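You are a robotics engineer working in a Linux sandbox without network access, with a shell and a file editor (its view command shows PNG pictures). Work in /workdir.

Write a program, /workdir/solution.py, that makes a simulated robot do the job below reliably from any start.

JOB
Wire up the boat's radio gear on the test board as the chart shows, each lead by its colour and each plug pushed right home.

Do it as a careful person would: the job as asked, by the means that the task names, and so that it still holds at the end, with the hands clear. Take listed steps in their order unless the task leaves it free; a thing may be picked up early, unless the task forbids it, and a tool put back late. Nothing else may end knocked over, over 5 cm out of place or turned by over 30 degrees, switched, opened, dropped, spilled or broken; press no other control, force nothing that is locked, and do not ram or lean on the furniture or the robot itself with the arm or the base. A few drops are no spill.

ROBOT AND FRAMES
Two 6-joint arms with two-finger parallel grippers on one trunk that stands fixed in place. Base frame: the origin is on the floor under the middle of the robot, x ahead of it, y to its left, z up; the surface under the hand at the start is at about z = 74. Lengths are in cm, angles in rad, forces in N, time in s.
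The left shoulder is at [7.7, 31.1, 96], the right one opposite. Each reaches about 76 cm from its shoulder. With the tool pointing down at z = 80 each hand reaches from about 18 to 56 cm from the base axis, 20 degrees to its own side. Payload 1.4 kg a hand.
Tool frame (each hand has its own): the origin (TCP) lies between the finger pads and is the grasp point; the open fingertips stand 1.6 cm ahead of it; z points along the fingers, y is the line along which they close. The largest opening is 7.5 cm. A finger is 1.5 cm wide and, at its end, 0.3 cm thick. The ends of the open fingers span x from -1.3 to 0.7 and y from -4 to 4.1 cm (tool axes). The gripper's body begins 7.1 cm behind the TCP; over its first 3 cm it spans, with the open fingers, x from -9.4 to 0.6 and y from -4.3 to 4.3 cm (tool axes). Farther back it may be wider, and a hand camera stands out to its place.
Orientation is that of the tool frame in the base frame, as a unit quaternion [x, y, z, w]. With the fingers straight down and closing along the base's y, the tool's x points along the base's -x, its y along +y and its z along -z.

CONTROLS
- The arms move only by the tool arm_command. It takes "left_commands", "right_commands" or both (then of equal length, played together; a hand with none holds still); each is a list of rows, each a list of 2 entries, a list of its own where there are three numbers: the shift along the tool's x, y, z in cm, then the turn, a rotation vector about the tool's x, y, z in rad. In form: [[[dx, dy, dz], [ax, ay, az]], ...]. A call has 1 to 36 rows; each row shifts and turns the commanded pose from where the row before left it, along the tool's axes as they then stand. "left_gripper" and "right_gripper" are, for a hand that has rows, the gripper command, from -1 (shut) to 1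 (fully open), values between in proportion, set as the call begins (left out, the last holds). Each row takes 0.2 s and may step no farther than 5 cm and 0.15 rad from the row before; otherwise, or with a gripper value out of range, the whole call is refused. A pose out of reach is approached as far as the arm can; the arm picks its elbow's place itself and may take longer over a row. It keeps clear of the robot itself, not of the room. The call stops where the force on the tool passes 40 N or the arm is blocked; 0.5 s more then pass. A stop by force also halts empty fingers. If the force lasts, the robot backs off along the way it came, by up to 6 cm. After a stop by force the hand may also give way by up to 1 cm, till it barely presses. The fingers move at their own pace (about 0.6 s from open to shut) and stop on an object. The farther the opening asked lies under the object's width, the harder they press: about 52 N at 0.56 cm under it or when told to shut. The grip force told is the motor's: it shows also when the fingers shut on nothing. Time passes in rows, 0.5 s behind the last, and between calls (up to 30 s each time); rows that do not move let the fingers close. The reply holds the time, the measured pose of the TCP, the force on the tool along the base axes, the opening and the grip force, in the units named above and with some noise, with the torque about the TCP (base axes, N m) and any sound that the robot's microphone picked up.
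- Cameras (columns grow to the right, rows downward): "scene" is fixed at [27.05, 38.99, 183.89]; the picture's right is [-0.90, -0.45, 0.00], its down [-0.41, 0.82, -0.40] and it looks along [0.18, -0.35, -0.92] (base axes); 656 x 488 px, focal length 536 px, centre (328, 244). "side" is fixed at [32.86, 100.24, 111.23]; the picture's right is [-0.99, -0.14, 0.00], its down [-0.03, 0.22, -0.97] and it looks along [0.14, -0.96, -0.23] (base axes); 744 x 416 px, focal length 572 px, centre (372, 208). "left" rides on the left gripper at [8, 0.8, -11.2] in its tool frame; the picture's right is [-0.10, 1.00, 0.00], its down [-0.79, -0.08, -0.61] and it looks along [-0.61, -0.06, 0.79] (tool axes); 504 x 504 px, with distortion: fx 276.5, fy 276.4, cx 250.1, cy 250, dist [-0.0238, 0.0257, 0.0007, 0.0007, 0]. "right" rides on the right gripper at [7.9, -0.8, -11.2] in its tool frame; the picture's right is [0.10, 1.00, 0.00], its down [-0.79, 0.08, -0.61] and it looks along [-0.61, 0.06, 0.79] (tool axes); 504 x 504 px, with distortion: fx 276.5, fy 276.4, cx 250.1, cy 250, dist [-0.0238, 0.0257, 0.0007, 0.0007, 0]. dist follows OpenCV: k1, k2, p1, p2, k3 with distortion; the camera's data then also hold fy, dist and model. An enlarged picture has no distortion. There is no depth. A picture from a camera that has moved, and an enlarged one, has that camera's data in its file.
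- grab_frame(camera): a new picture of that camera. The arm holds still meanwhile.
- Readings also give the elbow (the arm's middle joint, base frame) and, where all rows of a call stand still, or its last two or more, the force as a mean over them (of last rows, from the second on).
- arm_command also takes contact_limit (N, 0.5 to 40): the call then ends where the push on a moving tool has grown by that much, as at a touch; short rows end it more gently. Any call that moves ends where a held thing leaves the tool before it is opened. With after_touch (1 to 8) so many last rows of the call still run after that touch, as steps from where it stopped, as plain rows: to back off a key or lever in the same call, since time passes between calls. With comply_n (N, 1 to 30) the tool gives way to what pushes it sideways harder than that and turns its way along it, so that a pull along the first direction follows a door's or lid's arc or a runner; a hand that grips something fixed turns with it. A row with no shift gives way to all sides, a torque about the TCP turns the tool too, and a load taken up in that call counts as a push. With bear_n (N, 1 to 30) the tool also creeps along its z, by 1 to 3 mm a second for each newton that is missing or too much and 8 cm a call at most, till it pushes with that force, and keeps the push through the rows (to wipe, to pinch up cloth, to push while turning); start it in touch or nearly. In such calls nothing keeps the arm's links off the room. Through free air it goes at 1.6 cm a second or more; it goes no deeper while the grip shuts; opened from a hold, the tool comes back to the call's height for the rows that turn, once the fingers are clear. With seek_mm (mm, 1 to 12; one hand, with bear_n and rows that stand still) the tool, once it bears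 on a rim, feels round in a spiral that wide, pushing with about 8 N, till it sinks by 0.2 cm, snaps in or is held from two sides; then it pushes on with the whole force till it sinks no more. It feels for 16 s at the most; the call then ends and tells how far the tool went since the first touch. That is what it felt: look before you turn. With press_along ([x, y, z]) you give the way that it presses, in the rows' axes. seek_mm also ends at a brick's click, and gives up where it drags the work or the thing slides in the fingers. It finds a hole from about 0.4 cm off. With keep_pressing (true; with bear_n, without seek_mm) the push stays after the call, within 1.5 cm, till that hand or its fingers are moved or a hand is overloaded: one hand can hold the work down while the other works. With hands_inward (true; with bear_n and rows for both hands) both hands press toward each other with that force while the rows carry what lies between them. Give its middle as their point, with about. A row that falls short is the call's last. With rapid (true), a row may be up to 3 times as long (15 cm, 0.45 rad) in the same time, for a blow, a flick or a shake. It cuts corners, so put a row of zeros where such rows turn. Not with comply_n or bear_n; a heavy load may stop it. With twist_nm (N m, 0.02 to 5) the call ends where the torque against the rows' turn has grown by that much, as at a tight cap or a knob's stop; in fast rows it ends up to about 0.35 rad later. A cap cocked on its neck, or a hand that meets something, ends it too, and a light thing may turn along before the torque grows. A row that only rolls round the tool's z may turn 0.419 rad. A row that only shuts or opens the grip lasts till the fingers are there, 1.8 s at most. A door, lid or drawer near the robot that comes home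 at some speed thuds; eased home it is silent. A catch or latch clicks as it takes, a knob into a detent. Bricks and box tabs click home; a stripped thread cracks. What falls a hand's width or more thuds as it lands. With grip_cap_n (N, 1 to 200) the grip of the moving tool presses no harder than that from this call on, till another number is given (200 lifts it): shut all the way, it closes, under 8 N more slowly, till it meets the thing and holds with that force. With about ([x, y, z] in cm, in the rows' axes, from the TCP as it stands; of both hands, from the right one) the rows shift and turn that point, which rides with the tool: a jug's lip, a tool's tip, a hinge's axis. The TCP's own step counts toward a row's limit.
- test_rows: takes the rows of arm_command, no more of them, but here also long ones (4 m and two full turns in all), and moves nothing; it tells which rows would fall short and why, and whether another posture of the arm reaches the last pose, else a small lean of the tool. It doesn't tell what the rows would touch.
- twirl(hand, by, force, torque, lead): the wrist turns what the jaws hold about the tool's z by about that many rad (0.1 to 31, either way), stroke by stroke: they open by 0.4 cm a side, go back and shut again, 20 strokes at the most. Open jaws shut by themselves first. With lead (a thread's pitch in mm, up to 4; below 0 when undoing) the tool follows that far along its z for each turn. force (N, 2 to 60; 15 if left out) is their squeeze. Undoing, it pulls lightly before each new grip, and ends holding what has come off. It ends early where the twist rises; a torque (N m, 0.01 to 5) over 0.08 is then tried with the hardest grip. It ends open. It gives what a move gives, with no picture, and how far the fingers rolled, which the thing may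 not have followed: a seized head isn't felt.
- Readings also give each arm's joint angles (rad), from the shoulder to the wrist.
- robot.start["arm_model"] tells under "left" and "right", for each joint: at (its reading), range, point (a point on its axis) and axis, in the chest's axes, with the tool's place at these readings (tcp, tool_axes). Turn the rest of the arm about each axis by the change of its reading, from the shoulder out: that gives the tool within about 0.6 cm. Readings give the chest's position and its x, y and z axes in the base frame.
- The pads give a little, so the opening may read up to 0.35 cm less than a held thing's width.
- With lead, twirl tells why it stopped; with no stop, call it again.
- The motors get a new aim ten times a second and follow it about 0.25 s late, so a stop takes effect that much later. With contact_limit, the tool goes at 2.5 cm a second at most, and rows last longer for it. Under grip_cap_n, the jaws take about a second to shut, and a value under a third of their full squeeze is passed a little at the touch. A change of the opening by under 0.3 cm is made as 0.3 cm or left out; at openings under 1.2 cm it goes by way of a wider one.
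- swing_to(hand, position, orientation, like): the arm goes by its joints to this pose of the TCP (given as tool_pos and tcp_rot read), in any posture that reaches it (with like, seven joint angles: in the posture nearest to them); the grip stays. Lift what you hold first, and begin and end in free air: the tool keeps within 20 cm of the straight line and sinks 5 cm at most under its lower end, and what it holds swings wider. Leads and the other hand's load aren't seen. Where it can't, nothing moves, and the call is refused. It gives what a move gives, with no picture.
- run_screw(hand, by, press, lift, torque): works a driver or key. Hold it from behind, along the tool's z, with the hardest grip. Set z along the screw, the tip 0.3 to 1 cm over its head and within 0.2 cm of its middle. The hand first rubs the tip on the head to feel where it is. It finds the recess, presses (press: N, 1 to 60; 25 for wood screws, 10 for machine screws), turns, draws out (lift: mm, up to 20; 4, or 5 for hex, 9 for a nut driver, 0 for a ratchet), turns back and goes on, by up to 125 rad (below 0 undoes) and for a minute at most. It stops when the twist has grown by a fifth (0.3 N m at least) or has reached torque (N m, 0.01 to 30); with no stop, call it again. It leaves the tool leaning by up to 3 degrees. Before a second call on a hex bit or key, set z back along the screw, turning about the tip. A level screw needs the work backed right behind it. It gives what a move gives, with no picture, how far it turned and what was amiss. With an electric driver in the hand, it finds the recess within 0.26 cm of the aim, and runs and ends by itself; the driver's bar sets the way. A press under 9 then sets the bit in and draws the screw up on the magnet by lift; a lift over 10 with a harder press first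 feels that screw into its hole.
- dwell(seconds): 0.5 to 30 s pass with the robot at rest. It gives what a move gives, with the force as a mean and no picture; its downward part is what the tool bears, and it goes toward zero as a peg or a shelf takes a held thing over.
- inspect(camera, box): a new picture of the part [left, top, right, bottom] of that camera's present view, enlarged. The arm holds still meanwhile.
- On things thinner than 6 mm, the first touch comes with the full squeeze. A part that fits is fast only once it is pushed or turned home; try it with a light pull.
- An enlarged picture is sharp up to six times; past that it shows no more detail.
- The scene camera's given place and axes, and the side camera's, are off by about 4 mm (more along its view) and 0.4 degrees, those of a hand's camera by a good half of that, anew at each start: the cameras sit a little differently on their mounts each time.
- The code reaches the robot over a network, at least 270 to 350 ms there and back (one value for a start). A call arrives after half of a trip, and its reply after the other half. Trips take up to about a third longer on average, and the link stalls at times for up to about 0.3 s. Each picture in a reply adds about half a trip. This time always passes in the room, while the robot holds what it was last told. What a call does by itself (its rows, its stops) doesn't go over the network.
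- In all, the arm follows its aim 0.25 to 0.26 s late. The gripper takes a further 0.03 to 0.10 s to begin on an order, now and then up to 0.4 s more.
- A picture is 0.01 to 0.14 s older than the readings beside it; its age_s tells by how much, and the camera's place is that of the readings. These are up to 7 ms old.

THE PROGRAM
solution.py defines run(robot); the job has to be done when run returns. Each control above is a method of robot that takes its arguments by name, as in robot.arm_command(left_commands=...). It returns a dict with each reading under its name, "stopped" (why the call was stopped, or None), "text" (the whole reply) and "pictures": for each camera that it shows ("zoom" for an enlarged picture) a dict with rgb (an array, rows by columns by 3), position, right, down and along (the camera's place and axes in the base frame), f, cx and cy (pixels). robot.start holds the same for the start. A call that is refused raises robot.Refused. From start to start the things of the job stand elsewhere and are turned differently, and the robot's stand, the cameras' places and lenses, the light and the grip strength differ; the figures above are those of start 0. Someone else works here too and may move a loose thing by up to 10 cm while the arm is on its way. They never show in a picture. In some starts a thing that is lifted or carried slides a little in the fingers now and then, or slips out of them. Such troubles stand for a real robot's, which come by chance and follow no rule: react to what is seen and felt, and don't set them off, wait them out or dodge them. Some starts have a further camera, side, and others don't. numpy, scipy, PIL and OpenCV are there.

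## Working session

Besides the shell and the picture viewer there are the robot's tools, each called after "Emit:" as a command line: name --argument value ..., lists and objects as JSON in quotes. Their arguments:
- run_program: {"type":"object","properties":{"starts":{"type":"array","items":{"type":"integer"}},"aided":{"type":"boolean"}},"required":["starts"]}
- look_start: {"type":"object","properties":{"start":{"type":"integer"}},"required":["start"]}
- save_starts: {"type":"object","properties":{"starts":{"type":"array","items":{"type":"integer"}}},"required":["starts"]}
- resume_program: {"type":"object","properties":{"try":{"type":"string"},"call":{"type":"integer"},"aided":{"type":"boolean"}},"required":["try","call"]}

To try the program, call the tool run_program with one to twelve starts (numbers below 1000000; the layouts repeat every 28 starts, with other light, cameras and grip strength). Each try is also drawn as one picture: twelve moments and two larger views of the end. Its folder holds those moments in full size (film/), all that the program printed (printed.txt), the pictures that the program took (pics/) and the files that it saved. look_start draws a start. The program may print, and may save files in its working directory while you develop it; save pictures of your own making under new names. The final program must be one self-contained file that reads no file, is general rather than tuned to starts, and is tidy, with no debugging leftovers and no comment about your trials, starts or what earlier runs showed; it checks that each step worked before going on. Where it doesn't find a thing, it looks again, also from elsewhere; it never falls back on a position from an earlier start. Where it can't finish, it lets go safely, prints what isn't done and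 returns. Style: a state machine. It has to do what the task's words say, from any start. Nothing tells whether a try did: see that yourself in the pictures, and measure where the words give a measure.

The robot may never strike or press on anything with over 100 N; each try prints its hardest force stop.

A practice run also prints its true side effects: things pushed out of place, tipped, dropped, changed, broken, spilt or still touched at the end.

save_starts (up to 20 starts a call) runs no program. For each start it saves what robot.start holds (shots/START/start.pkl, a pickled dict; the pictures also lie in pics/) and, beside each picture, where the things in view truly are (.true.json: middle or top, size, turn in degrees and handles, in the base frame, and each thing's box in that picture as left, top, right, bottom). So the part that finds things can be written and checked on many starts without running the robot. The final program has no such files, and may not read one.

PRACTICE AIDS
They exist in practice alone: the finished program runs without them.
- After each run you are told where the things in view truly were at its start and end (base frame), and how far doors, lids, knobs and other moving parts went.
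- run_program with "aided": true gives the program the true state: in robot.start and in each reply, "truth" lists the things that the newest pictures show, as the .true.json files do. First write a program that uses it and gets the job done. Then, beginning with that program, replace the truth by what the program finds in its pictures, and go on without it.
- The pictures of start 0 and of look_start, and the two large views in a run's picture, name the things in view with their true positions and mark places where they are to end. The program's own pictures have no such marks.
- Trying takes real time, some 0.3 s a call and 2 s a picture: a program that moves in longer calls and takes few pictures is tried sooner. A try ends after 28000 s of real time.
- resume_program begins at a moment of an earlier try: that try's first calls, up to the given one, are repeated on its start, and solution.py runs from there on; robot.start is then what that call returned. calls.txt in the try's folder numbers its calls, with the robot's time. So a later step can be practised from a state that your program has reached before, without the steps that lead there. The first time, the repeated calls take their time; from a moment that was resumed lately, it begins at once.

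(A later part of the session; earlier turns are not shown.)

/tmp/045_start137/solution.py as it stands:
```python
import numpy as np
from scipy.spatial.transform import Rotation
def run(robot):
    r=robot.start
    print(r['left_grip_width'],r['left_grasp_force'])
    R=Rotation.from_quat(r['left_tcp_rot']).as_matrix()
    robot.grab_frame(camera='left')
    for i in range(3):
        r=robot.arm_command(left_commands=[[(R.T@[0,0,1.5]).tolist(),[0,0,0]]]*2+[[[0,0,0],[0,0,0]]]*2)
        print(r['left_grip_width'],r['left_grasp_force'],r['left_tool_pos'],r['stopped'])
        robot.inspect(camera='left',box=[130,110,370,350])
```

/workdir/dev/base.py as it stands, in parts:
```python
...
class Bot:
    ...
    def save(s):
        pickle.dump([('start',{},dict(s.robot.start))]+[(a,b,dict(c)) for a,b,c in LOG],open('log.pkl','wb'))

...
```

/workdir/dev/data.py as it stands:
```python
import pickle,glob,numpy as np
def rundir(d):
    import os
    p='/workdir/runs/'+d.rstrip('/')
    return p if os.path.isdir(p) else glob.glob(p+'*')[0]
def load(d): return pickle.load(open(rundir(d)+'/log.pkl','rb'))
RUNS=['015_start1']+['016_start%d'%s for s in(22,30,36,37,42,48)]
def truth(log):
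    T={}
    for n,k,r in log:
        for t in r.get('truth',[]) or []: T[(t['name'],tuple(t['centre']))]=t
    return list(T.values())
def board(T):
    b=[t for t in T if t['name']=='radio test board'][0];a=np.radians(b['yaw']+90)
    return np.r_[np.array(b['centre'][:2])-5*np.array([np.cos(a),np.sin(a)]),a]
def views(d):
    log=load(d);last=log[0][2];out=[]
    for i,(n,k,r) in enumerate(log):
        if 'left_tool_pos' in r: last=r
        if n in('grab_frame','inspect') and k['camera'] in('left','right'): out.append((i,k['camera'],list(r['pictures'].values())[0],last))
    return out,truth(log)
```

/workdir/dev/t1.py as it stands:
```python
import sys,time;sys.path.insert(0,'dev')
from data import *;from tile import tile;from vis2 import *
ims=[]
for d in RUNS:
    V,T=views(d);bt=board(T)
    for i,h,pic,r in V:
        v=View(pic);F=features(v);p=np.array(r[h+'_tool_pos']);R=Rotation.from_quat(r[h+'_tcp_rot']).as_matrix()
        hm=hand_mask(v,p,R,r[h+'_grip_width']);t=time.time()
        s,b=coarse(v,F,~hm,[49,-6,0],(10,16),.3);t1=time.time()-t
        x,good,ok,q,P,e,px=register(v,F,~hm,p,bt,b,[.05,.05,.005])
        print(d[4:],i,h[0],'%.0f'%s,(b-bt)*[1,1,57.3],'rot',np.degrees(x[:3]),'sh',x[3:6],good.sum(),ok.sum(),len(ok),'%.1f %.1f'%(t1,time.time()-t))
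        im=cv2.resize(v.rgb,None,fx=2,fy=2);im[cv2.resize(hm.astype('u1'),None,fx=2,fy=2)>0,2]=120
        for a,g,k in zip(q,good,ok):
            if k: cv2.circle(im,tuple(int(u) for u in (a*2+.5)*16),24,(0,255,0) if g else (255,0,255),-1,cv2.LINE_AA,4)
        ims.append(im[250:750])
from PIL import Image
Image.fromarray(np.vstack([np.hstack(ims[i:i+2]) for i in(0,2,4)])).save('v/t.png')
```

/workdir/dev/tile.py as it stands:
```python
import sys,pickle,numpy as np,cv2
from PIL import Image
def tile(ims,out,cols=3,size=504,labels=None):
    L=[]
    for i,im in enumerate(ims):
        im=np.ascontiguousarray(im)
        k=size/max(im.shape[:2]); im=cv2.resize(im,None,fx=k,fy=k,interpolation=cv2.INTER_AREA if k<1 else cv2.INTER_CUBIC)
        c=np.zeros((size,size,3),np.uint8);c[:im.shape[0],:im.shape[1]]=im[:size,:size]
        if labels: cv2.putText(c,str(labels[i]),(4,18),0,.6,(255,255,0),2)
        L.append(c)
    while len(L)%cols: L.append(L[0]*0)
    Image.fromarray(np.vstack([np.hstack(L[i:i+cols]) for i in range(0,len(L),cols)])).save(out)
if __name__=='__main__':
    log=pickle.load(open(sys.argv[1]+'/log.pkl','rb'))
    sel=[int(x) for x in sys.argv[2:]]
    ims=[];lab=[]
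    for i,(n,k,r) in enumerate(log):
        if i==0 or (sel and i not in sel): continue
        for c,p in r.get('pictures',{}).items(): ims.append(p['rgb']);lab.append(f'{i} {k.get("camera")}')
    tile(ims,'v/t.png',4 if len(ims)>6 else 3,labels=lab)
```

Emit:
run_program --starts '[1008,1037,1066,1095,1124,1153,1182,1211,1240,1269,1298,1327]' --aided false

```text
start 1008: the program ran to its end; ended at 1008 s after 481 calls; force stops 0; side effects: none; picture: runs/059_start1008/film.png
truly, at the start (base frame, cm): green lead middle [55.2, 24.0, 74.2]; green plug middle [37.0, 25.7, 74.6], turned 85.0 degrees; green plug middle [73.4, 22.2, 74.6], turned -96.0 degrees; blue lead middle [44.8, -0.6, 74.2]; blue plug middle [45.1, 17.7, 74.6], turned -1.0 degrees; blue plug middle [44.6, -18.9, 74.6], turned 179.0 degrees; yellow lead middle [37.0, -0.7, 74.2]; yellow plug middle [39.1, 19.8, 74.6], turned -6.0 degrees; yellow plug middle [35.1, -21.1, 74.6], turned 174.0 degrees; red lead middle [55.1, -35.0, 74.2]; red plug middle [37.4, -31.5, 74.6], turned 78.0 degrees; red plug middle [72.8, -38.7, 74.6], turned -102.0 degrees; scrap tray middle [38.5, 41.0, 75.4], turned -90.0 degrees; motor clamp middle [36.8, 57.0, 74.5], turned -95.0 degrees; thumb nut middle [42.3, 57.0, 74.8], turned 0.0 degrees; radio test board middle [55.9, -2.4, 80.3], turned -83.0 degrees
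truly, at the end (base frame, cm): green lead middle [37.0, 11.8, 76.4]; green plug middle [44.0, 19.6, 77.7], turned 156.0 degrees; green plug middle [45.2, 13.5, 77.7], turned -76.0 degrees; blue lead middle [36.8, 4.5, 76.0]; blue plug middle [46.0, 8.6, 77.7], turned -80.0 degrees; blue plug middle [47.2, 2.5, 77.7], turned -79.0 degrees; yellow lead middle [45.3, -12.6, 76.6]; yellow plug middle [47.9, -2.5, 77.6], turned -80.0 degrees; yellow plug middle [52.2, -25.6, 77.7], turned -80.0 degrees; red lead middle [40.2, -12.5, 75.9]; red plug middle [48.8, -7.4, 77.7], turned -79.0 degrees; red plug middle [50.4, -16.0, 77.7], turned -80.0 degrees; scrap tray middle [38.5, 41.0, 75.4], turned -90.0 degrees; motor clamp middle [36.8, 57.0, 74.5], turned -95.0 degrees; thumb nut middle [42.3, 57.0, 74.8], turned 0.0 degrees; launch hull middle [52.0, 55.0, 79.0], turned -90.0 degrees
sight_board: the plug sits badly in the fingers
push_home: the board gives way
All eight plugs are home.

start 1037: the program ran to its end; ended at 981 s after 442 calls; force stops 0; side effects: none; picture: runs/059_start1037/film.png
truly, at the start (base frame, cm): green lead middle [54.3, 30.2, 74.2]; green plug middle [36.1, 32.0, 74.6], turned 84.0 degrees; green plug middle [72.5, 28.3, 74.6], turned -96.0 degrees; blue lead middle [44.1, 5.5, 74.2]; blue plug middle [43.3, 23.7, 74.6], turned 3.0 degrees; blue plug middle [45.0, -12.8, 74.6], turned -177.0 degrees; yellow lead middle [40.7, -0.3, 74.2]; yellow plug middle [37.6, 20.1, 74.6], turned 9.0 degrees; yellow plug middle [44.0, -20.6, 74.6], turned -171.0 degrees; red lead middle [53.8, -35.3, 74.2]; red plug middle [35.8, -33.1, 74.6], turned 83.0 degrees; red plug middle [71.7, -37.7, 74.6], turned -97.0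 degrees; scrap tray middle [38.5, 41.0, 75.4], turned -90.0 degrees; motor clamp middle [36.8, 57.0, 74.5], turned -95.0 degrees; thumb nut middle [42.3, 57.0, 74.8], turned 0.0 degrees; launch hull middle [52.0, 55.0, 79.0], turned -90.0 degrees
truly, at the end (base frame, cm): green lead middle [39.3, 14.5, 76.0]; green plug middle [49.4, 13.2, 77.7], turned -80.0 degrees; green plug middle [48.3, 19.3, 77.7], turned -79.0 degrees; blue lead middle [41.3, 4.8, 76.0]; blue plug middle [50.3, 8.3, 77.7], turned -80.0 degrees; blue plug middle [51.5, 2.2, 77.7], turned -79.0 degrees; yellow lead middle [45.3, -15.8, 75.7]; yellow plug middle [52.2, -2.8, 77.7], turned -79.0 degrees; yellow plug middle [56.5, -25.8, 77.7], turned -80.0 degrees; red lead middle [44.5, -13.0, 75.9]; red plug middle [53.1, -7.7, 77.7], turned -80.0 degrees; red plug middle [54.7, -16.4, 77.7], turned -79.0 degrees; scrap tray middle [38.5, 41.0, 75.4], turned -90.0 degrees; motor clamp middle [36.8, 57.0, 74.5], turned -95.0 degrees; thumb nut middle [42.3, 57.0, 74.8], turned 0.0 degrees; launch hull middle [52.0, 55.0, 79.0], turned -90.0 degrees
take: the fingers have not got it alone (opening 1.05 cm)
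All eight plugs are home.

start 1066: the program ran to its end; ended at 967 s after 474 calls; force stops 0; side effects: none; picture: runs/059_start1066/film.png
truly, at the start (base frame, cm): green lead middle [58.7, 15.1, 74.2]; green plug middle [40.5, 17.2, 74.6], turned 83.0 degrees; green plug middle [76.9, 13.0, 74.6], turned -97.0 degrees; blue lead middle [34.9, -18.2, 74.3]; blue plug middle [26.4, -2.3, 74.6], turned 27.0 degrees; blue plug middle [38.0, -35.1, 74.6], turned 173.0 degrees; yellow lead middle [31.5, -14.1, 74.2]; yellow plug middle [35.6, 4.7, 74.6], turned 19.0 degrees; yellow plug middle [29.9, -32.3, 74.6], turned -143.0 degrees; red lead middle [54.0, -51.2, 74.2]; red plug middle [36.3, -54.5, 74.6], turned 100.0 degrees; red plug middle [71.8, -48.1, 74.6], turned -80.0 degrees; radio test board middle [53.1, -15.7, 80.2], turned -88.0 degrees; scrap tray middle [33.5, 26.0, 75.4], turned -90.0 degrees
truly, at the end (base frame, cm): green lead middle [36.4, 3.4, 76.3]; green plug middle [46.4, 1.1, 77.7], turned 92.0 degrees; green plug middle [46.1, 7.3, 77.7], turned 92.0 degrees; blue lead middle [38.3, -4.1, 76.0]; blue plug middle [46.8, -10.1, 77.7], turned -88.0 degrees; blue plug middle [46.5, -3.9, 77.7], turned -88.0 degrees; yellow lead middle [37.9, -26.6, 75.7]; yellow plug middle [46.7, -15.1, 77.7], turned -88.0 degrees; yellow plug middle [47.6, -38.6, 77.6], turned -88.0 degrees; red lead middle [37.6, -24.1, 75.8]; red plug middle [46.9, -20.1, 77.7], turned -88.0 degrees; red plug middle [47.2, -28.9, 77.6], turned -87.0 degrees; motor clamp middle [31.8, 42.0, 74.5], turned -95.0 degrees; scrap tray middle [33.5, 26.0, 75.4], turned -90.0 degrees; thumb nut middle [37.3, 42.0, 74.8], turned 0.0 degrees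; launch hull middle [47.0, 40.0, 79.0], turned -90.0 degrees
approach: the plug sits badly in the fingers
All eight plugs are home.

start 1095: the program ran to its end; ended at 965 s after 470 calls; force stops 0; side effects: none; picture: runs/059_start1095/film.png
truly, at the start (base frame, cm): green lead middle [57.5, 28.6, 74.2]; green plug middle [39.4, 25.9, 74.6], turned 98.0 degrees; green plug middle [75.6, 31.2, 74.6], turned -82.0 degrees; blue lead middle [45.4, -6.4, 74.2]; blue plug middle [45.2, 11.9, 74.6], turned 1.0 degrees; blue plug middle [45.6, -24.7, 74.6], turned -179.0 degrees; yellow lead middle [40.3, -1.7, 74.2]; yellow plug middle [40.9, 18.8, 74.6], turned -2.0 degrees; yellow plug middle [39.8, -22.3, 74.6], turned 178.0 degrees; red lead middle [58.7, -31.5, 74.2]; red plug middle [41.5, -36.9, 74.6], turned 107.0 degrees; red plug middle [76.0, -26.2, 74.6], turned -73.0 degrees; radio test board middle [54.7, -3.3, 80.2], turned -88.0 degrees; scrap tray middle [38.5, 41.0, 75.4], turned -90.0 degrees
truly, at the end (base frame, cm): green lead middle [38.1, 16.8, 75.9]; green plug middle [48.0, 13.5, 77.7], turned -88.0 degrees; green plug middle [47.7, 19.7, 77.7], turned -88.0 degrees; blue lead middle [39.8, 8.1, 76.0]; blue plug middle [48.4, 2.3, 77.7], turned -88.0 degrees; blue plug middle [48.1, 8.5, 77.7], turned -88.0 degrees; yellow lead middle [39.5, -14.4, 75.7]; yellow plug middle [48.3, -2.8, 77.7], turned -87.0 degrees; yellow plug middle [49.2, -26.2, 77.7], turned -88.0 degrees; red lead middle [39.3, -11.3, 75.9]; red plug middle [48.5, -7.7, 77.7], turned -88.0 degrees; red plug middle [48.8, -16.5, 77.7], turned -87.0 degrees; scrap tray middle [38.5, 41.0, 75.4], turned -90.0 degrees; motor clamp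 middle [36.8, 57.0, 74.5], turned -95.0 degrees; thumb nut middle [42.3, 57.0, 74.8], turned 0.0 degrees; launch hull middle [52.0, 55.0, 79.0], turned -90.0 degrees
take: the plug sits badly in the fingers
take: the plug sits badly in the fingers
take: the plug sits badly in the fingers
All eight plugs are home.

start 1124: the program ran to its end; ended at 814 s after 389 calls; force stops 0; side effects: none; picture: runs/059_start1124/film.png
truly, at the start (base frame, cm): green lead middle [53.8, 19.8, 74.2]; green plug middle [35.5, 20.0, 74.6], turned 89.0 degrees; green plug middle [72.1, 19.5, 74.6], turned -91.0 degrees; blue lead middle [37.2, -9.4, 74.2]; blue plug middle [37.9, 8.9, 74.6], turned -2.0 degrees; blue plug middle [36.6, -27.7, 74.6], turned 178.0 degrees; yellow lead middle [31.3, -16.0, 74.2]; yellow plug middle [31.8, 4.6, 74.6], turned -1.0 degrees; yellow plug middle [31.0, -36.5, 74.6], turned 179.0 degrees; red lead middle [53.8, -36.6, 74.2]; red plug middle [35.8, -35.8, 74.6], turned 88.0 degrees; red plug middle [71.9, -37.3, 74.6], turned -92.0 degrees; radio test board middle [52.4, -10.2, 80.3], turned -89.0 degrees; scrap tray middle [33.5, 31.0, 75.4], turned -90.0 degrees; wiring chart middle [69.7, -4.7, 87.3], turned -89.0 degrees
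truly, at the end (base frame, cm): green lead middle [36.0, 10.5, 76.0]; green plug middle [45.7, 6.8, 77.7], turned -92.0 degrees; green plug middle [46.0, 13.0, 77.7], turned -93.0 degrees; blue lead middle [37.3, 2.3, 76.0]; blue plug middle [45.3, -4.3, 77.7], turned -93.0 degrees; blue plug middle [45.5, 1.8, 77.7], turned -92.0 degrees; yellow lead middle [35.2, -20.1, 75.6]; yellow plug middle [44.8, -9.3, 77.7], turned -92.0 degrees; yellow plug middle [43.9, -32.8, 77.7], turned -93.0 degrees; red lead middle [35.3, -20.3, 76.0]; red plug middle [44.7, -14.3, 77.7], turned -93.0 degrees; red plug middle [44.3, -23.1, 77.7], turned 87.0 degrees; scrap tray middle [33.5, 31.0, 75.4], turned -90.0 degrees; motor clamp middle [31.8, 47.0, 74.5], turned -95.0 degrees; thumb nut middle [37.3, 47.0, 74.8], turned 0.0 degrees; launch hull middle [47.0, 45.0, 79.0], turned -90.0 degrees
All eight plugs are home.

start 1153: the program ran to its end; ended at 976 s after 475 calls; force stops 0; side effects: none; picture: runs/059_start1153/film.png
truly, at the start (base frame, cm): green lead middle [51.5, 23.7, 74.2]; green plug middle [33.2, 23.4, 74.6], turned 91.0 degrees; green plug middle [69.8, 23.9, 74.6], turned -89.0 degrees; blue lead middle [36.3, -9.6, 74.2]; blue plug middle [36.4, 8.7, 74.6], turned 0.0 degrees; blue plug middle [36.2, -27.9, 74.6], turned 180.0 degrees; yellow lead middle [43.9, -1.1, 74.2]; yellow plug middle [45.1, 19.5, 74.6], turned -3.0 degrees; yellow plug middle [42.8, -21.6, 74.6], turned 177.0 degrees; red lead middle [56.8, -32.2, 74.3]; red plug middle [38.9, -34.2, 74.6], turned 96.0 degrees; red plug middle [74.8, -30.4, 74.6], turned -84.0 degrees; radio test board middle [55.4, -4.9, 80.3], turned -93.0 degrees;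 scrap tray middle [33.5, 36.0, 75.4], turned -90.0 degrees
truly, at the end (base frame, cm): green lead middle [40.5, 16.9, 75.9]; green plug middle [50.0, 12.4, 77.7], turned -93.0 degrees; green plug middle [50.4, 18.6, 77.7], turned -94.0 degrees; blue lead middle [41.3, 7.9, 76.0]; blue plug middle [49.2, 1.2, 77.7], turned -94.0 degrees; blue plug middle [49.7, 7.4, 77.7], turned -94.0 degrees; yellow lead middle [38.8, -14.5, 75.6]; yellow plug middle [48.7, -3.7, 77.7], turned -94.0 degrees; yellow plug middle [47.2, -27.2, 77.7], turned -94.0 degrees; red lead middle [38.9, -11.4, 75.8]; red plug middle [48.4, -8.6, 77.8], turned -97.0 degrees; red plug middle [47.8, -17.5, 77.7], turned -93.0 degrees; scrap tray middle [33.5, 36.0, 75.4], turned -90.0 degrees; motor clamp middle [31.8, 52.0, 74.5], turned -95.0 degrees; thumb nut middle [37.3, 52.0, 74.8], turned 0.0 degrees; launch hull middle [47.0, 50.0, 79.0], turned -90.0 degrees
sight_board: the plug sits badly in the fingers
approach: the plug sits badly in the fingers
All eight plugs are home.

start 1182: the program ran to its end; ended at 1035 s after 501 calls; force stops 0; side effects: none; picture: runs/059_start1182/film.png
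truly, at the start (base frame, cm): green lead middle [60.2, 14.7, 74.2]; green plug middle [42.0, 13.1, 74.6], turned 95.0 degrees; blue lead middle [43.3, -22.0, 74.2]; blue plug middle [43.3, -3.7, 74.6], turned 0.0 degrees; blue plug middle [43.3, -40.3, 74.6], turned -180.0 degrees; yellow lead middle [39.2, -14.5, 74.2]; yellow plug middle [42.2, 5.8, 74.6], turned -8.0 degrees; yellow plug middle [36.4, -34.9, 74.6], turned 172.0 degrees; red lead middle [52.6, -47.6, 74.2]; red plug middle [34.9, -51.1, 74.6], turned 101.0 degrees; red plug middle [70.4, -44.3, 74.6], turned -79.0 degrees; motor clamp middle [36.8, 42.0, 74.5], turned -95.0 degrees; thumb nut middle [42.3, 42.0, 74.8], turned 0.0 degrees; scrap tray middle [38.5, 26.0, 75.4], turned -90.0 degrees; new motor middle [39.4, 54.2, 75.1], turned -86.0 degrees; launch hull middle [52.0, 40.0, 79.0], turned -90.0 degrees
truly, at the end (base frame, cm): green lead middle [38.1, 4.3, 75.9]; green plug middle [48.3, 1.6, 77.7], turned -80.0 degrees; green plug middle [47.3, 7.8, 77.7], turned -81.0 degrees; blue lead middle [42.5, -9.0, 77.1]; blue plug middle [50.1, -9.4, 77.7], turned -81.0 degrees; blue plug middle [49.1, -3.3, 77.7], turned -81.0 degrees; yellow lead middle [43.7, -27.8, 76.2]; yellow plug middle [50.7, -14.4, 77.7], turned -80.0 degrees; yellow plug middle [54.5, -37.6, 77.7], turned -81.0 degrees; red lead middle [43.0, -25.9, 76.0]; red plug middle [51.5, -19.3, 77.7], turned 98.0 degrees; red plug middle [53.0, -28.0, 77.7], turned 97.0 degrees; motor clamp middle [36.8, 42.0, 74.5], turned -95.0 degrees; scrap tray middle [38.5, 26.0, 75.4], turned -90.0 degrees; launch hull middle [52.0, 40.0, 79.0], turned -90.0 degrees; new motor middle [39.4, 54.2, 75.1], turned -86.0 degrees
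All eight plugs are home.

start 1211: the program ran to its end; ended at 844 s after 399 calls; force stops 0; side effects: none; picture: runs/059_start1211/film.png
truly, at the start (base frame, cm): green lead middle [51.5, 22.6, 74.2]; green plug middle [33.3, 21.1, 74.6], turned 95.0 degrees; green plug middle [69.8, 24.0, 74.6], turned -85.0 degrees; blue lead middle [39.5, -3.4, 74.2]; blue plug middle [40.4, 14.9, 74.6], turned -3.0 degrees; blue plug middle [38.6, -21.7, 74.6], turned 177.0 degrees; yellow lead middle [32.7, -8.2, 74.2]; yellow plug middle [36.1, 12.1, 74.6], turned -9.0 degrees; yellow plug middle [29.4, -28.5, 74.6], turned 171.0 degrees; red lead middle [47.8, -36.9, 74.2]; red plug middle [30.0, -34.1, 74.6], turned 81.0 degrees; red plug middle [65.7, -39.9, 74.6], turned -99.0 degrees; radio test board middle [49.9, -8.0, 80.2], turned -91.0 degrees; scrap tray middle [33.5, 36.0, 75.4], turned -90.0 degrees; wiring chart middle [72.0, -10.0, 87.3], turned -83.0 degrees
truly, at the end (base frame, cm): green lead middle [34.1, 12.9, 76.1]; green plug middle [44.0, 9.0, 77.7], turned -81.0 degrees; green plug middle [44.0, 15.2, 77.7], turned -91.0 degrees; blue lead middle [35.8, 4.3, 76.1]; blue plug middle [43.9, -2.2, 77.7], turned -91.0 degrees; blue plug middle [43.9, 4.0, 77.7], turned -90.0 degrees; yellow lead middle [34.2, -18.6, 75.8]; yellow plug middle [43.6, -7.2, 77.7], turned -90.0 degrees; yellow plug middle [43.4, -30.7, 77.7], turned -90.0 degrees; red lead middle [34.3, -15.7, 76.0]; red plug middle [43.6, -12.2, 77.7], turned -92.0 degrees; red plug middle [43.5, -21.0, 77.7], turned -89.0 degrees; scrap tray middle [33.5, 36.0, 75.4], turned -90.0 degrees; motor clamp middle [31.8, 52.0, 74.5], turned -95.0 degrees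; thumb nut middle [37.3, 52.0, 74.8], turned 0.0 degrees; launch hull middle [47.0, 50.0, 79.0], turned -90.0 degrees
All eight plugs are home.

start 1240: the program ran to its end; ended at 978 s after 455 calls; force stops 0; side effects: none; picture: runs/059_start1240/film.png
truly, at the start (base frame, cm): green lead middle [55.6, 20.8, 74.3]; green plug middle [37.3, 19.9, 74.6], turned 93.0 degrees; green plug middle [73.8, 21.5, 74.6], turned -87.0 degrees; blue lead middle [33.5, -4.4, 74.2]; blue plug middle [29.1, 12.9, 74.6], turned 2.0 degrees; blue plug middle [38.4, -21.8, 74.6], turned -169.0 degrees; yellow lead middle [32.6, -0.2, 74.3]; yellow plug middle [31.9, 20.4, 74.6], turned 9.0 degrees; yellow plug middle [33.0, -20.8, 74.6], turned -172.0 degrees; red lead middle [53.2, -37.1, 74.2]; red plug middle [35.1, -37.8, 74.6], turned 92.0 degrees; red plug middle [71.3, -36.5, 74.6], turned -88.0 degrees; radio test board middle [51.9, -6.9, 80.3], turned -100.0 degrees; scrap tray middle [33.5, 36.0, 75.4], turned -90.0 degrees
truly, at the end (base frame, cm): green lead middle [39.2, 16.6, 75.9]; green plug middle [48.2, 10.8, 77.7], turned -99.0 degrees; green plug middle [49.2, 17.0, 77.7], turned -99.0 degrees; blue lead middle [37.4, 4.1, 76.2]; blue plug middle [46.4, -0.2, 77.7], turned -99.0 degrees; blue plug middle [47.4, 5.9, 77.7], turned -99.0 degrees; yellow lead middle [34.5, -15.8, 75.9]; yellow plug middle [45.4, -5.2, 77.7], turned 82.0 degrees; yellow plug middle [41.8, -28.3, 77.7], turned 81.0 degrees; red lead middle [34.9, -12.3, 76.0]; red plug middle [44.7, -10.1, 77.7], turned -100.0 degrees; red plug middle [43.3, -18.8, 77.7], turned -9.0 degrees; scrap tray middle [33.5, 36.0, 75.4], turned -90.0 degrees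; motor clamp middle [31.8, 52.0, 74.5], turned -95.0 degrees; thumb nut middle [37.3, 52.0, 74.8], turned 0.0 degrees; launch hull middle [47.0, 50.0, 79.0], turned -90.0 degrees
take: the plug does not show between the fingers
All eight plugs are home.

start 1269: the program ran to its end; ended at 880 s after 438 calls; force stops 0; side effects: none; picture: runs/059_start1269/film.png
truly, at the start (base frame, cm): green lead middle [51.9, 23.8, 74.2]; green plug middle [33.7, 21.6, 74.6], turned 97.0 degrees; green plug middle [70.0, 26.0, 74.6], turned -83.0 degrees; blue lead middle [39.0, -7.1, 74.2]; blue plug middle [41.5, 11.0, 74.6], turned -11.0 degrees; blue plug middle [37.2, -25.2, 74.6], turned 174.0 degrees; yellow lead middle [40.7, -0.6, 74.3]; yellow plug middle [40.4, 19.7, 74.6], turned -8.0 degrees; yellow plug middle [41.0, -21.0, 74.6], turned 178.0 degrees; red lead middle [57.2, -34.8, 74.2]; red plug middle [39.6, -39.3, 74.6], turned 104.0 degrees; red plug middle [74.7, -30.5, 74.6], turned -76.0 degrees; scrap tray middle [33.5, 36.0, 75.4], turned -90.0 degrees; motor clamp middle [31.8, 52.0, 74.5], turned -95.0 degrees; thumb nut middle [37.3, 52.0, 74.8], turned 0.0 degrees; launch hull middle [47.0, 50.0, 79.0], turned -90.0 degrees
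truly, at the end (base frame, cm): green lead middle [34.8, 13.8, 76.0]; green plug middle [45.0, 10.7, 77.7], turned -83.0 degrees; green plug middle [44.2, 16.9, 77.7], turned -83.0 degrees; blue lead middle [38.8, -0.2, 76.5]; blue plug middle [46.3, -0.4, 77.7], turned -83.0 degrees; blue plug middle [45.6, 5.7, 77.7], turned -83.0 degrees; yellow lead middle [41.4, -17.2, 76.0]; yellow plug middle [46.7, -5.4, 77.7], turned 99.0 degrees; yellow plug middle [49.5, -28.8, 77.7], turned -82.0 degrees; red lead middle [38.4, -14.8, 75.9]; red plug middle [47.3, -10.4, 77.7], turned -84.0 degrees; red plug middle [48.3, -19.1, 77.7], turned -83.0 degrees; scrap tray middle [33.5, 36.0, 75.4], turned -90.0 degrees; motor clamp middle [31.8, 52.0, 74.5], turned -95.0 degrees; thumb nut middle [37.3, 52.0, 74.8], turned 0.0 degrees; launch hull middle [47.0, 50.0, 79.0], turned -90.0 degrees
All eight plugs are home.

start 1298: the program ran to its end; ended at 915 s after 426 calls; force stops 0; side effects: none; picture: runs/059_start1298/film.png
truly, at the start (base frame, cm): green lead middle [47.9, 24.9, 74.2]; green plug middle [29.7, 27.0, 74.6], turned 83.0 degrees; green plug middle [66.0, 22.7, 74.6], turned -97.0 degrees; blue lead middle [38.4, -13.7, 74.2]; blue plug middle [36.6, 4.5, 74.6], turned 6.0 degrees; blue plug middle [40.3, -31.9, 74.6], turned -174.0 degrees; yellow lead middle [30.3, -11.3, 74.2]; yellow plug middle [31.9, 9.2, 74.6], turned -4.0 degrees; yellow plug middle [28.7, -31.8, 74.6], turned 176.0 degrees; red lead middle [47.4, -39.1, 74.2]; red plug middle [29.3, -39.7, 74.6], turned 91.0 degrees; red plug middle [65.4, -38.8, 74.6], turned -89.0 degrees; radio test board middle [53.6, -6.3, 80.2], turned -97.0 degrees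; scrap tray middle [33.5, 36.0, 75.4], turned -90.0 degrees; launch hull middle [47.0, 50.0, 79.0], turned -90.0 degrees
truly, at the end (base frame, cm): green lead middle [40.1, 15.3, 75.7]; green plug middle [49.4, 11.3, 77.7], turned -96.0 degrees; green plug middle [50.1, 17.5, 77.7], turned -97.0 degrees; blue lead middle [40.3, 7.0, 76.1]; blue plug middle [48.2, 0.2, 77.7], turned -97.0 degrees; blue plug middle [48.9, 6.4, 77.7], turned -96.0 degrees; yellow lead middle [36.8, -15.3, 75.8]; yellow plug middle [47.3, -4.8, 77.7], turned -95.0 degrees; yellow plug middle [44.7, -28.1, 77.7], turned -96.0 degrees; red lead middle [37.1, -12.3, 76.0]; red plug middle [46.8, -9.8, 77.8], turned -98.0 degrees; red plug middle [45.8, -18.5, 77.7], turned -95.0 degrees; scrap tray middle [33.5, 36.0, 75.4], turned -90.0 degrees; motor clamp middle [31.8, 52.0, 74.5], turned -95.0 degrees; thumb nut middle [37.3, 52.0, 74.8], turned 0.0 degrees; launch hull middle [47.0, 50.0, 79.0], turned -90.0 degrees
All eight plugs are home.

start 1327: the program ran to its end; ended at 841 s after 414 calls; force stops 0; side effects: none; picture: runs/059_start1327/film.png
truly, at the start (base frame, cm): green lead middle [47.7, 25.8, 74.2]; green plug middle [29.4, 26.2, 74.6], turned 89.0 degrees; green plug middle [66.0, 25.3, 74.6], turned -91.0 degrees; blue lead middle [39.0, 1.1, 74.2]; blue plug middle [38.1, 19.4, 74.6], turned 3.0 degrees; blue plug middle [40.0, -17.2, 74.6], turned -177.0 degrees; yellow lead middle [28.2, -9.6, 74.2]; yellow plug middle [29.1, 11.0, 74.6], turned -3.0 degrees; yellow plug middle [27.3, -30.1, 74.6], turned 177.0 degrees; red lead middle [48.6, -37.4, 74.2]; red plug middle [30.7, -40.3, 74.6], turned 99.0 degrees; red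 plug middle [66.4, -34.6, 74.6], turned -81.0 degrees; radio test board middle [50.8, -6.2, 80.2], turned -93.0 degrees; scrap tray middle [33.5, 36.0, 75.4], turned -90.0 degrees
truly, at the end (base frame, cm): green lead middle [36.0, 15.8, 76.1]; green plug middle [45.6, 11.1, 77.7], turned -91.0 degrees; green plug middle [45.9, 17.3, 77.7], turned -94.0 degrees; blue lead middle [35.4, 4.3, 76.0]; blue plug middle [45.3, 6.1, 77.7], turned -94.0 degrees; blue plug middle [45.0, -0.1, 77.7], turned -93.0 degrees; yellow lead middle [34.6, -16.1, 75.7]; yellow plug middle [44.5, -5.1, 77.7], turned -92.0 degrees; yellow plug middle [43.3, -28.5, 77.7], turned -93.0 degrees; red lead middle [34.8, -13.3, 75.9]; red plug middle [44.2, -10.1, 77.7], turned -94.0 degrees; red plug middle [43.8, -18.9, 77.7], turned -94.0 degrees; scrap tray middle [33.5, 36.0, 75.4], turned -90.0 degrees; motor clamp middle [31.8, 52.0, 74.5], turned -95.0 degrees; thumb nut middle [37.3, 52.0, 74.8], turned 0.0 degrees; launch hull middle [47.0, 50.0, 79.0], turned -90.0 degrees
take: the plug sits badly in the fingers
All eight plugs are home.
```

View /workdir/runs/059_start1008/film.png

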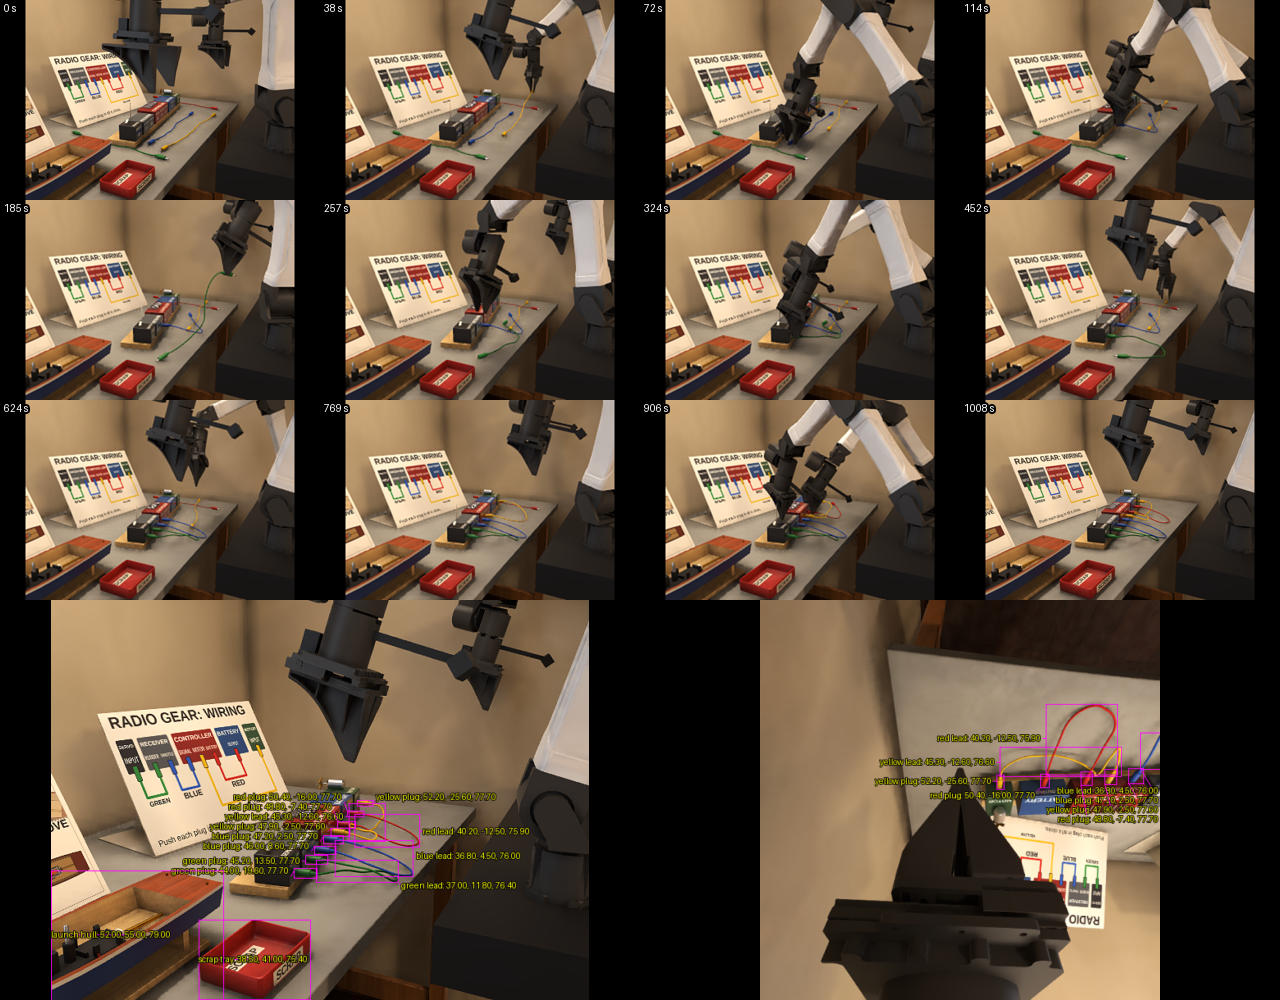

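```bash
cd /workdir && ls runs/059_start1008 runs/059_start1008/film && ls runs/059_start1008/pics | tail -6 && cat /tmp/t1.py && cp solution.py /tmp/final_059.py
```

```text
runs/059_start1008:
calls.txt
film
film.png
pics
printed.txt
solution.py

runs/059_start1008/film:
00_0s.png
01_38s.png
02_72s.png
03_114s.png
04_185s.png
05_257s.png
06_324s.png
07_452s.png
08_624s.png
09_769s.png
10_906s.png
11_1008s.png
518_zoom.json
518_zoom.png
530_left.json
530_left.png
531_right.json
531_right.png
import sys,pickle;sys.path.insert(0,'/workdir/dev')
from tile import tile
ims=[];lab=[]
for a in sys.argv[1:]:
    run,cs=a.split(':');log=pickle.load(open('/workdir/runs/%s/log.pkl'%run,'rb'))
    for c in cs.split(','):
        for k,p in log[int(c)][2]['pictures'].items(): ims.append(p['rgb']);lab.append(run[-3:]+' '+c)
    del log
tile(ims,'/workdir/v/t.png',3 if len(ims)<=6 else 4,size=420,labels=lab)
```

```bash
cd /workdir && cat > /tmp/ends.py <<'E'
import sys,glob,os
from PIL import Image, ImageDraw
runs=sorted(glob.glob('/workdir/runs/%s_start*'%sys.argv[1]))
sel=sys.argv[2:]
if sel: runs=[r for r in runs if r.split('start')[-1] in sel]
W,H=620,300
sheet=Image.new('RGB',(2*W,H*len(runs)))
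for i,r in enumerate(runs):
    for j,side in enumerate(('left','right')):
        f=sorted(glob.glob(r+'/pics/*_%s.png'%side),key=lambda s:int(os.path.basename(s).split('_')[0]))[-1]
        im=Image.open(f).convert('RGB').rotate(180).crop((60,230,444,416)).resize((W,H),Image.LANCZOS)
        ImageDraw.Draw(im).text((4,4),r.split('/')[-1],fill=(255,255,0))
        sheet.paste(im,(j*W,i*H))
sheet.save('/workdir/v/e.png')
E
python /tmp/ends.py 059 1008 1240 1211 1153
```

```text
(no output)
```

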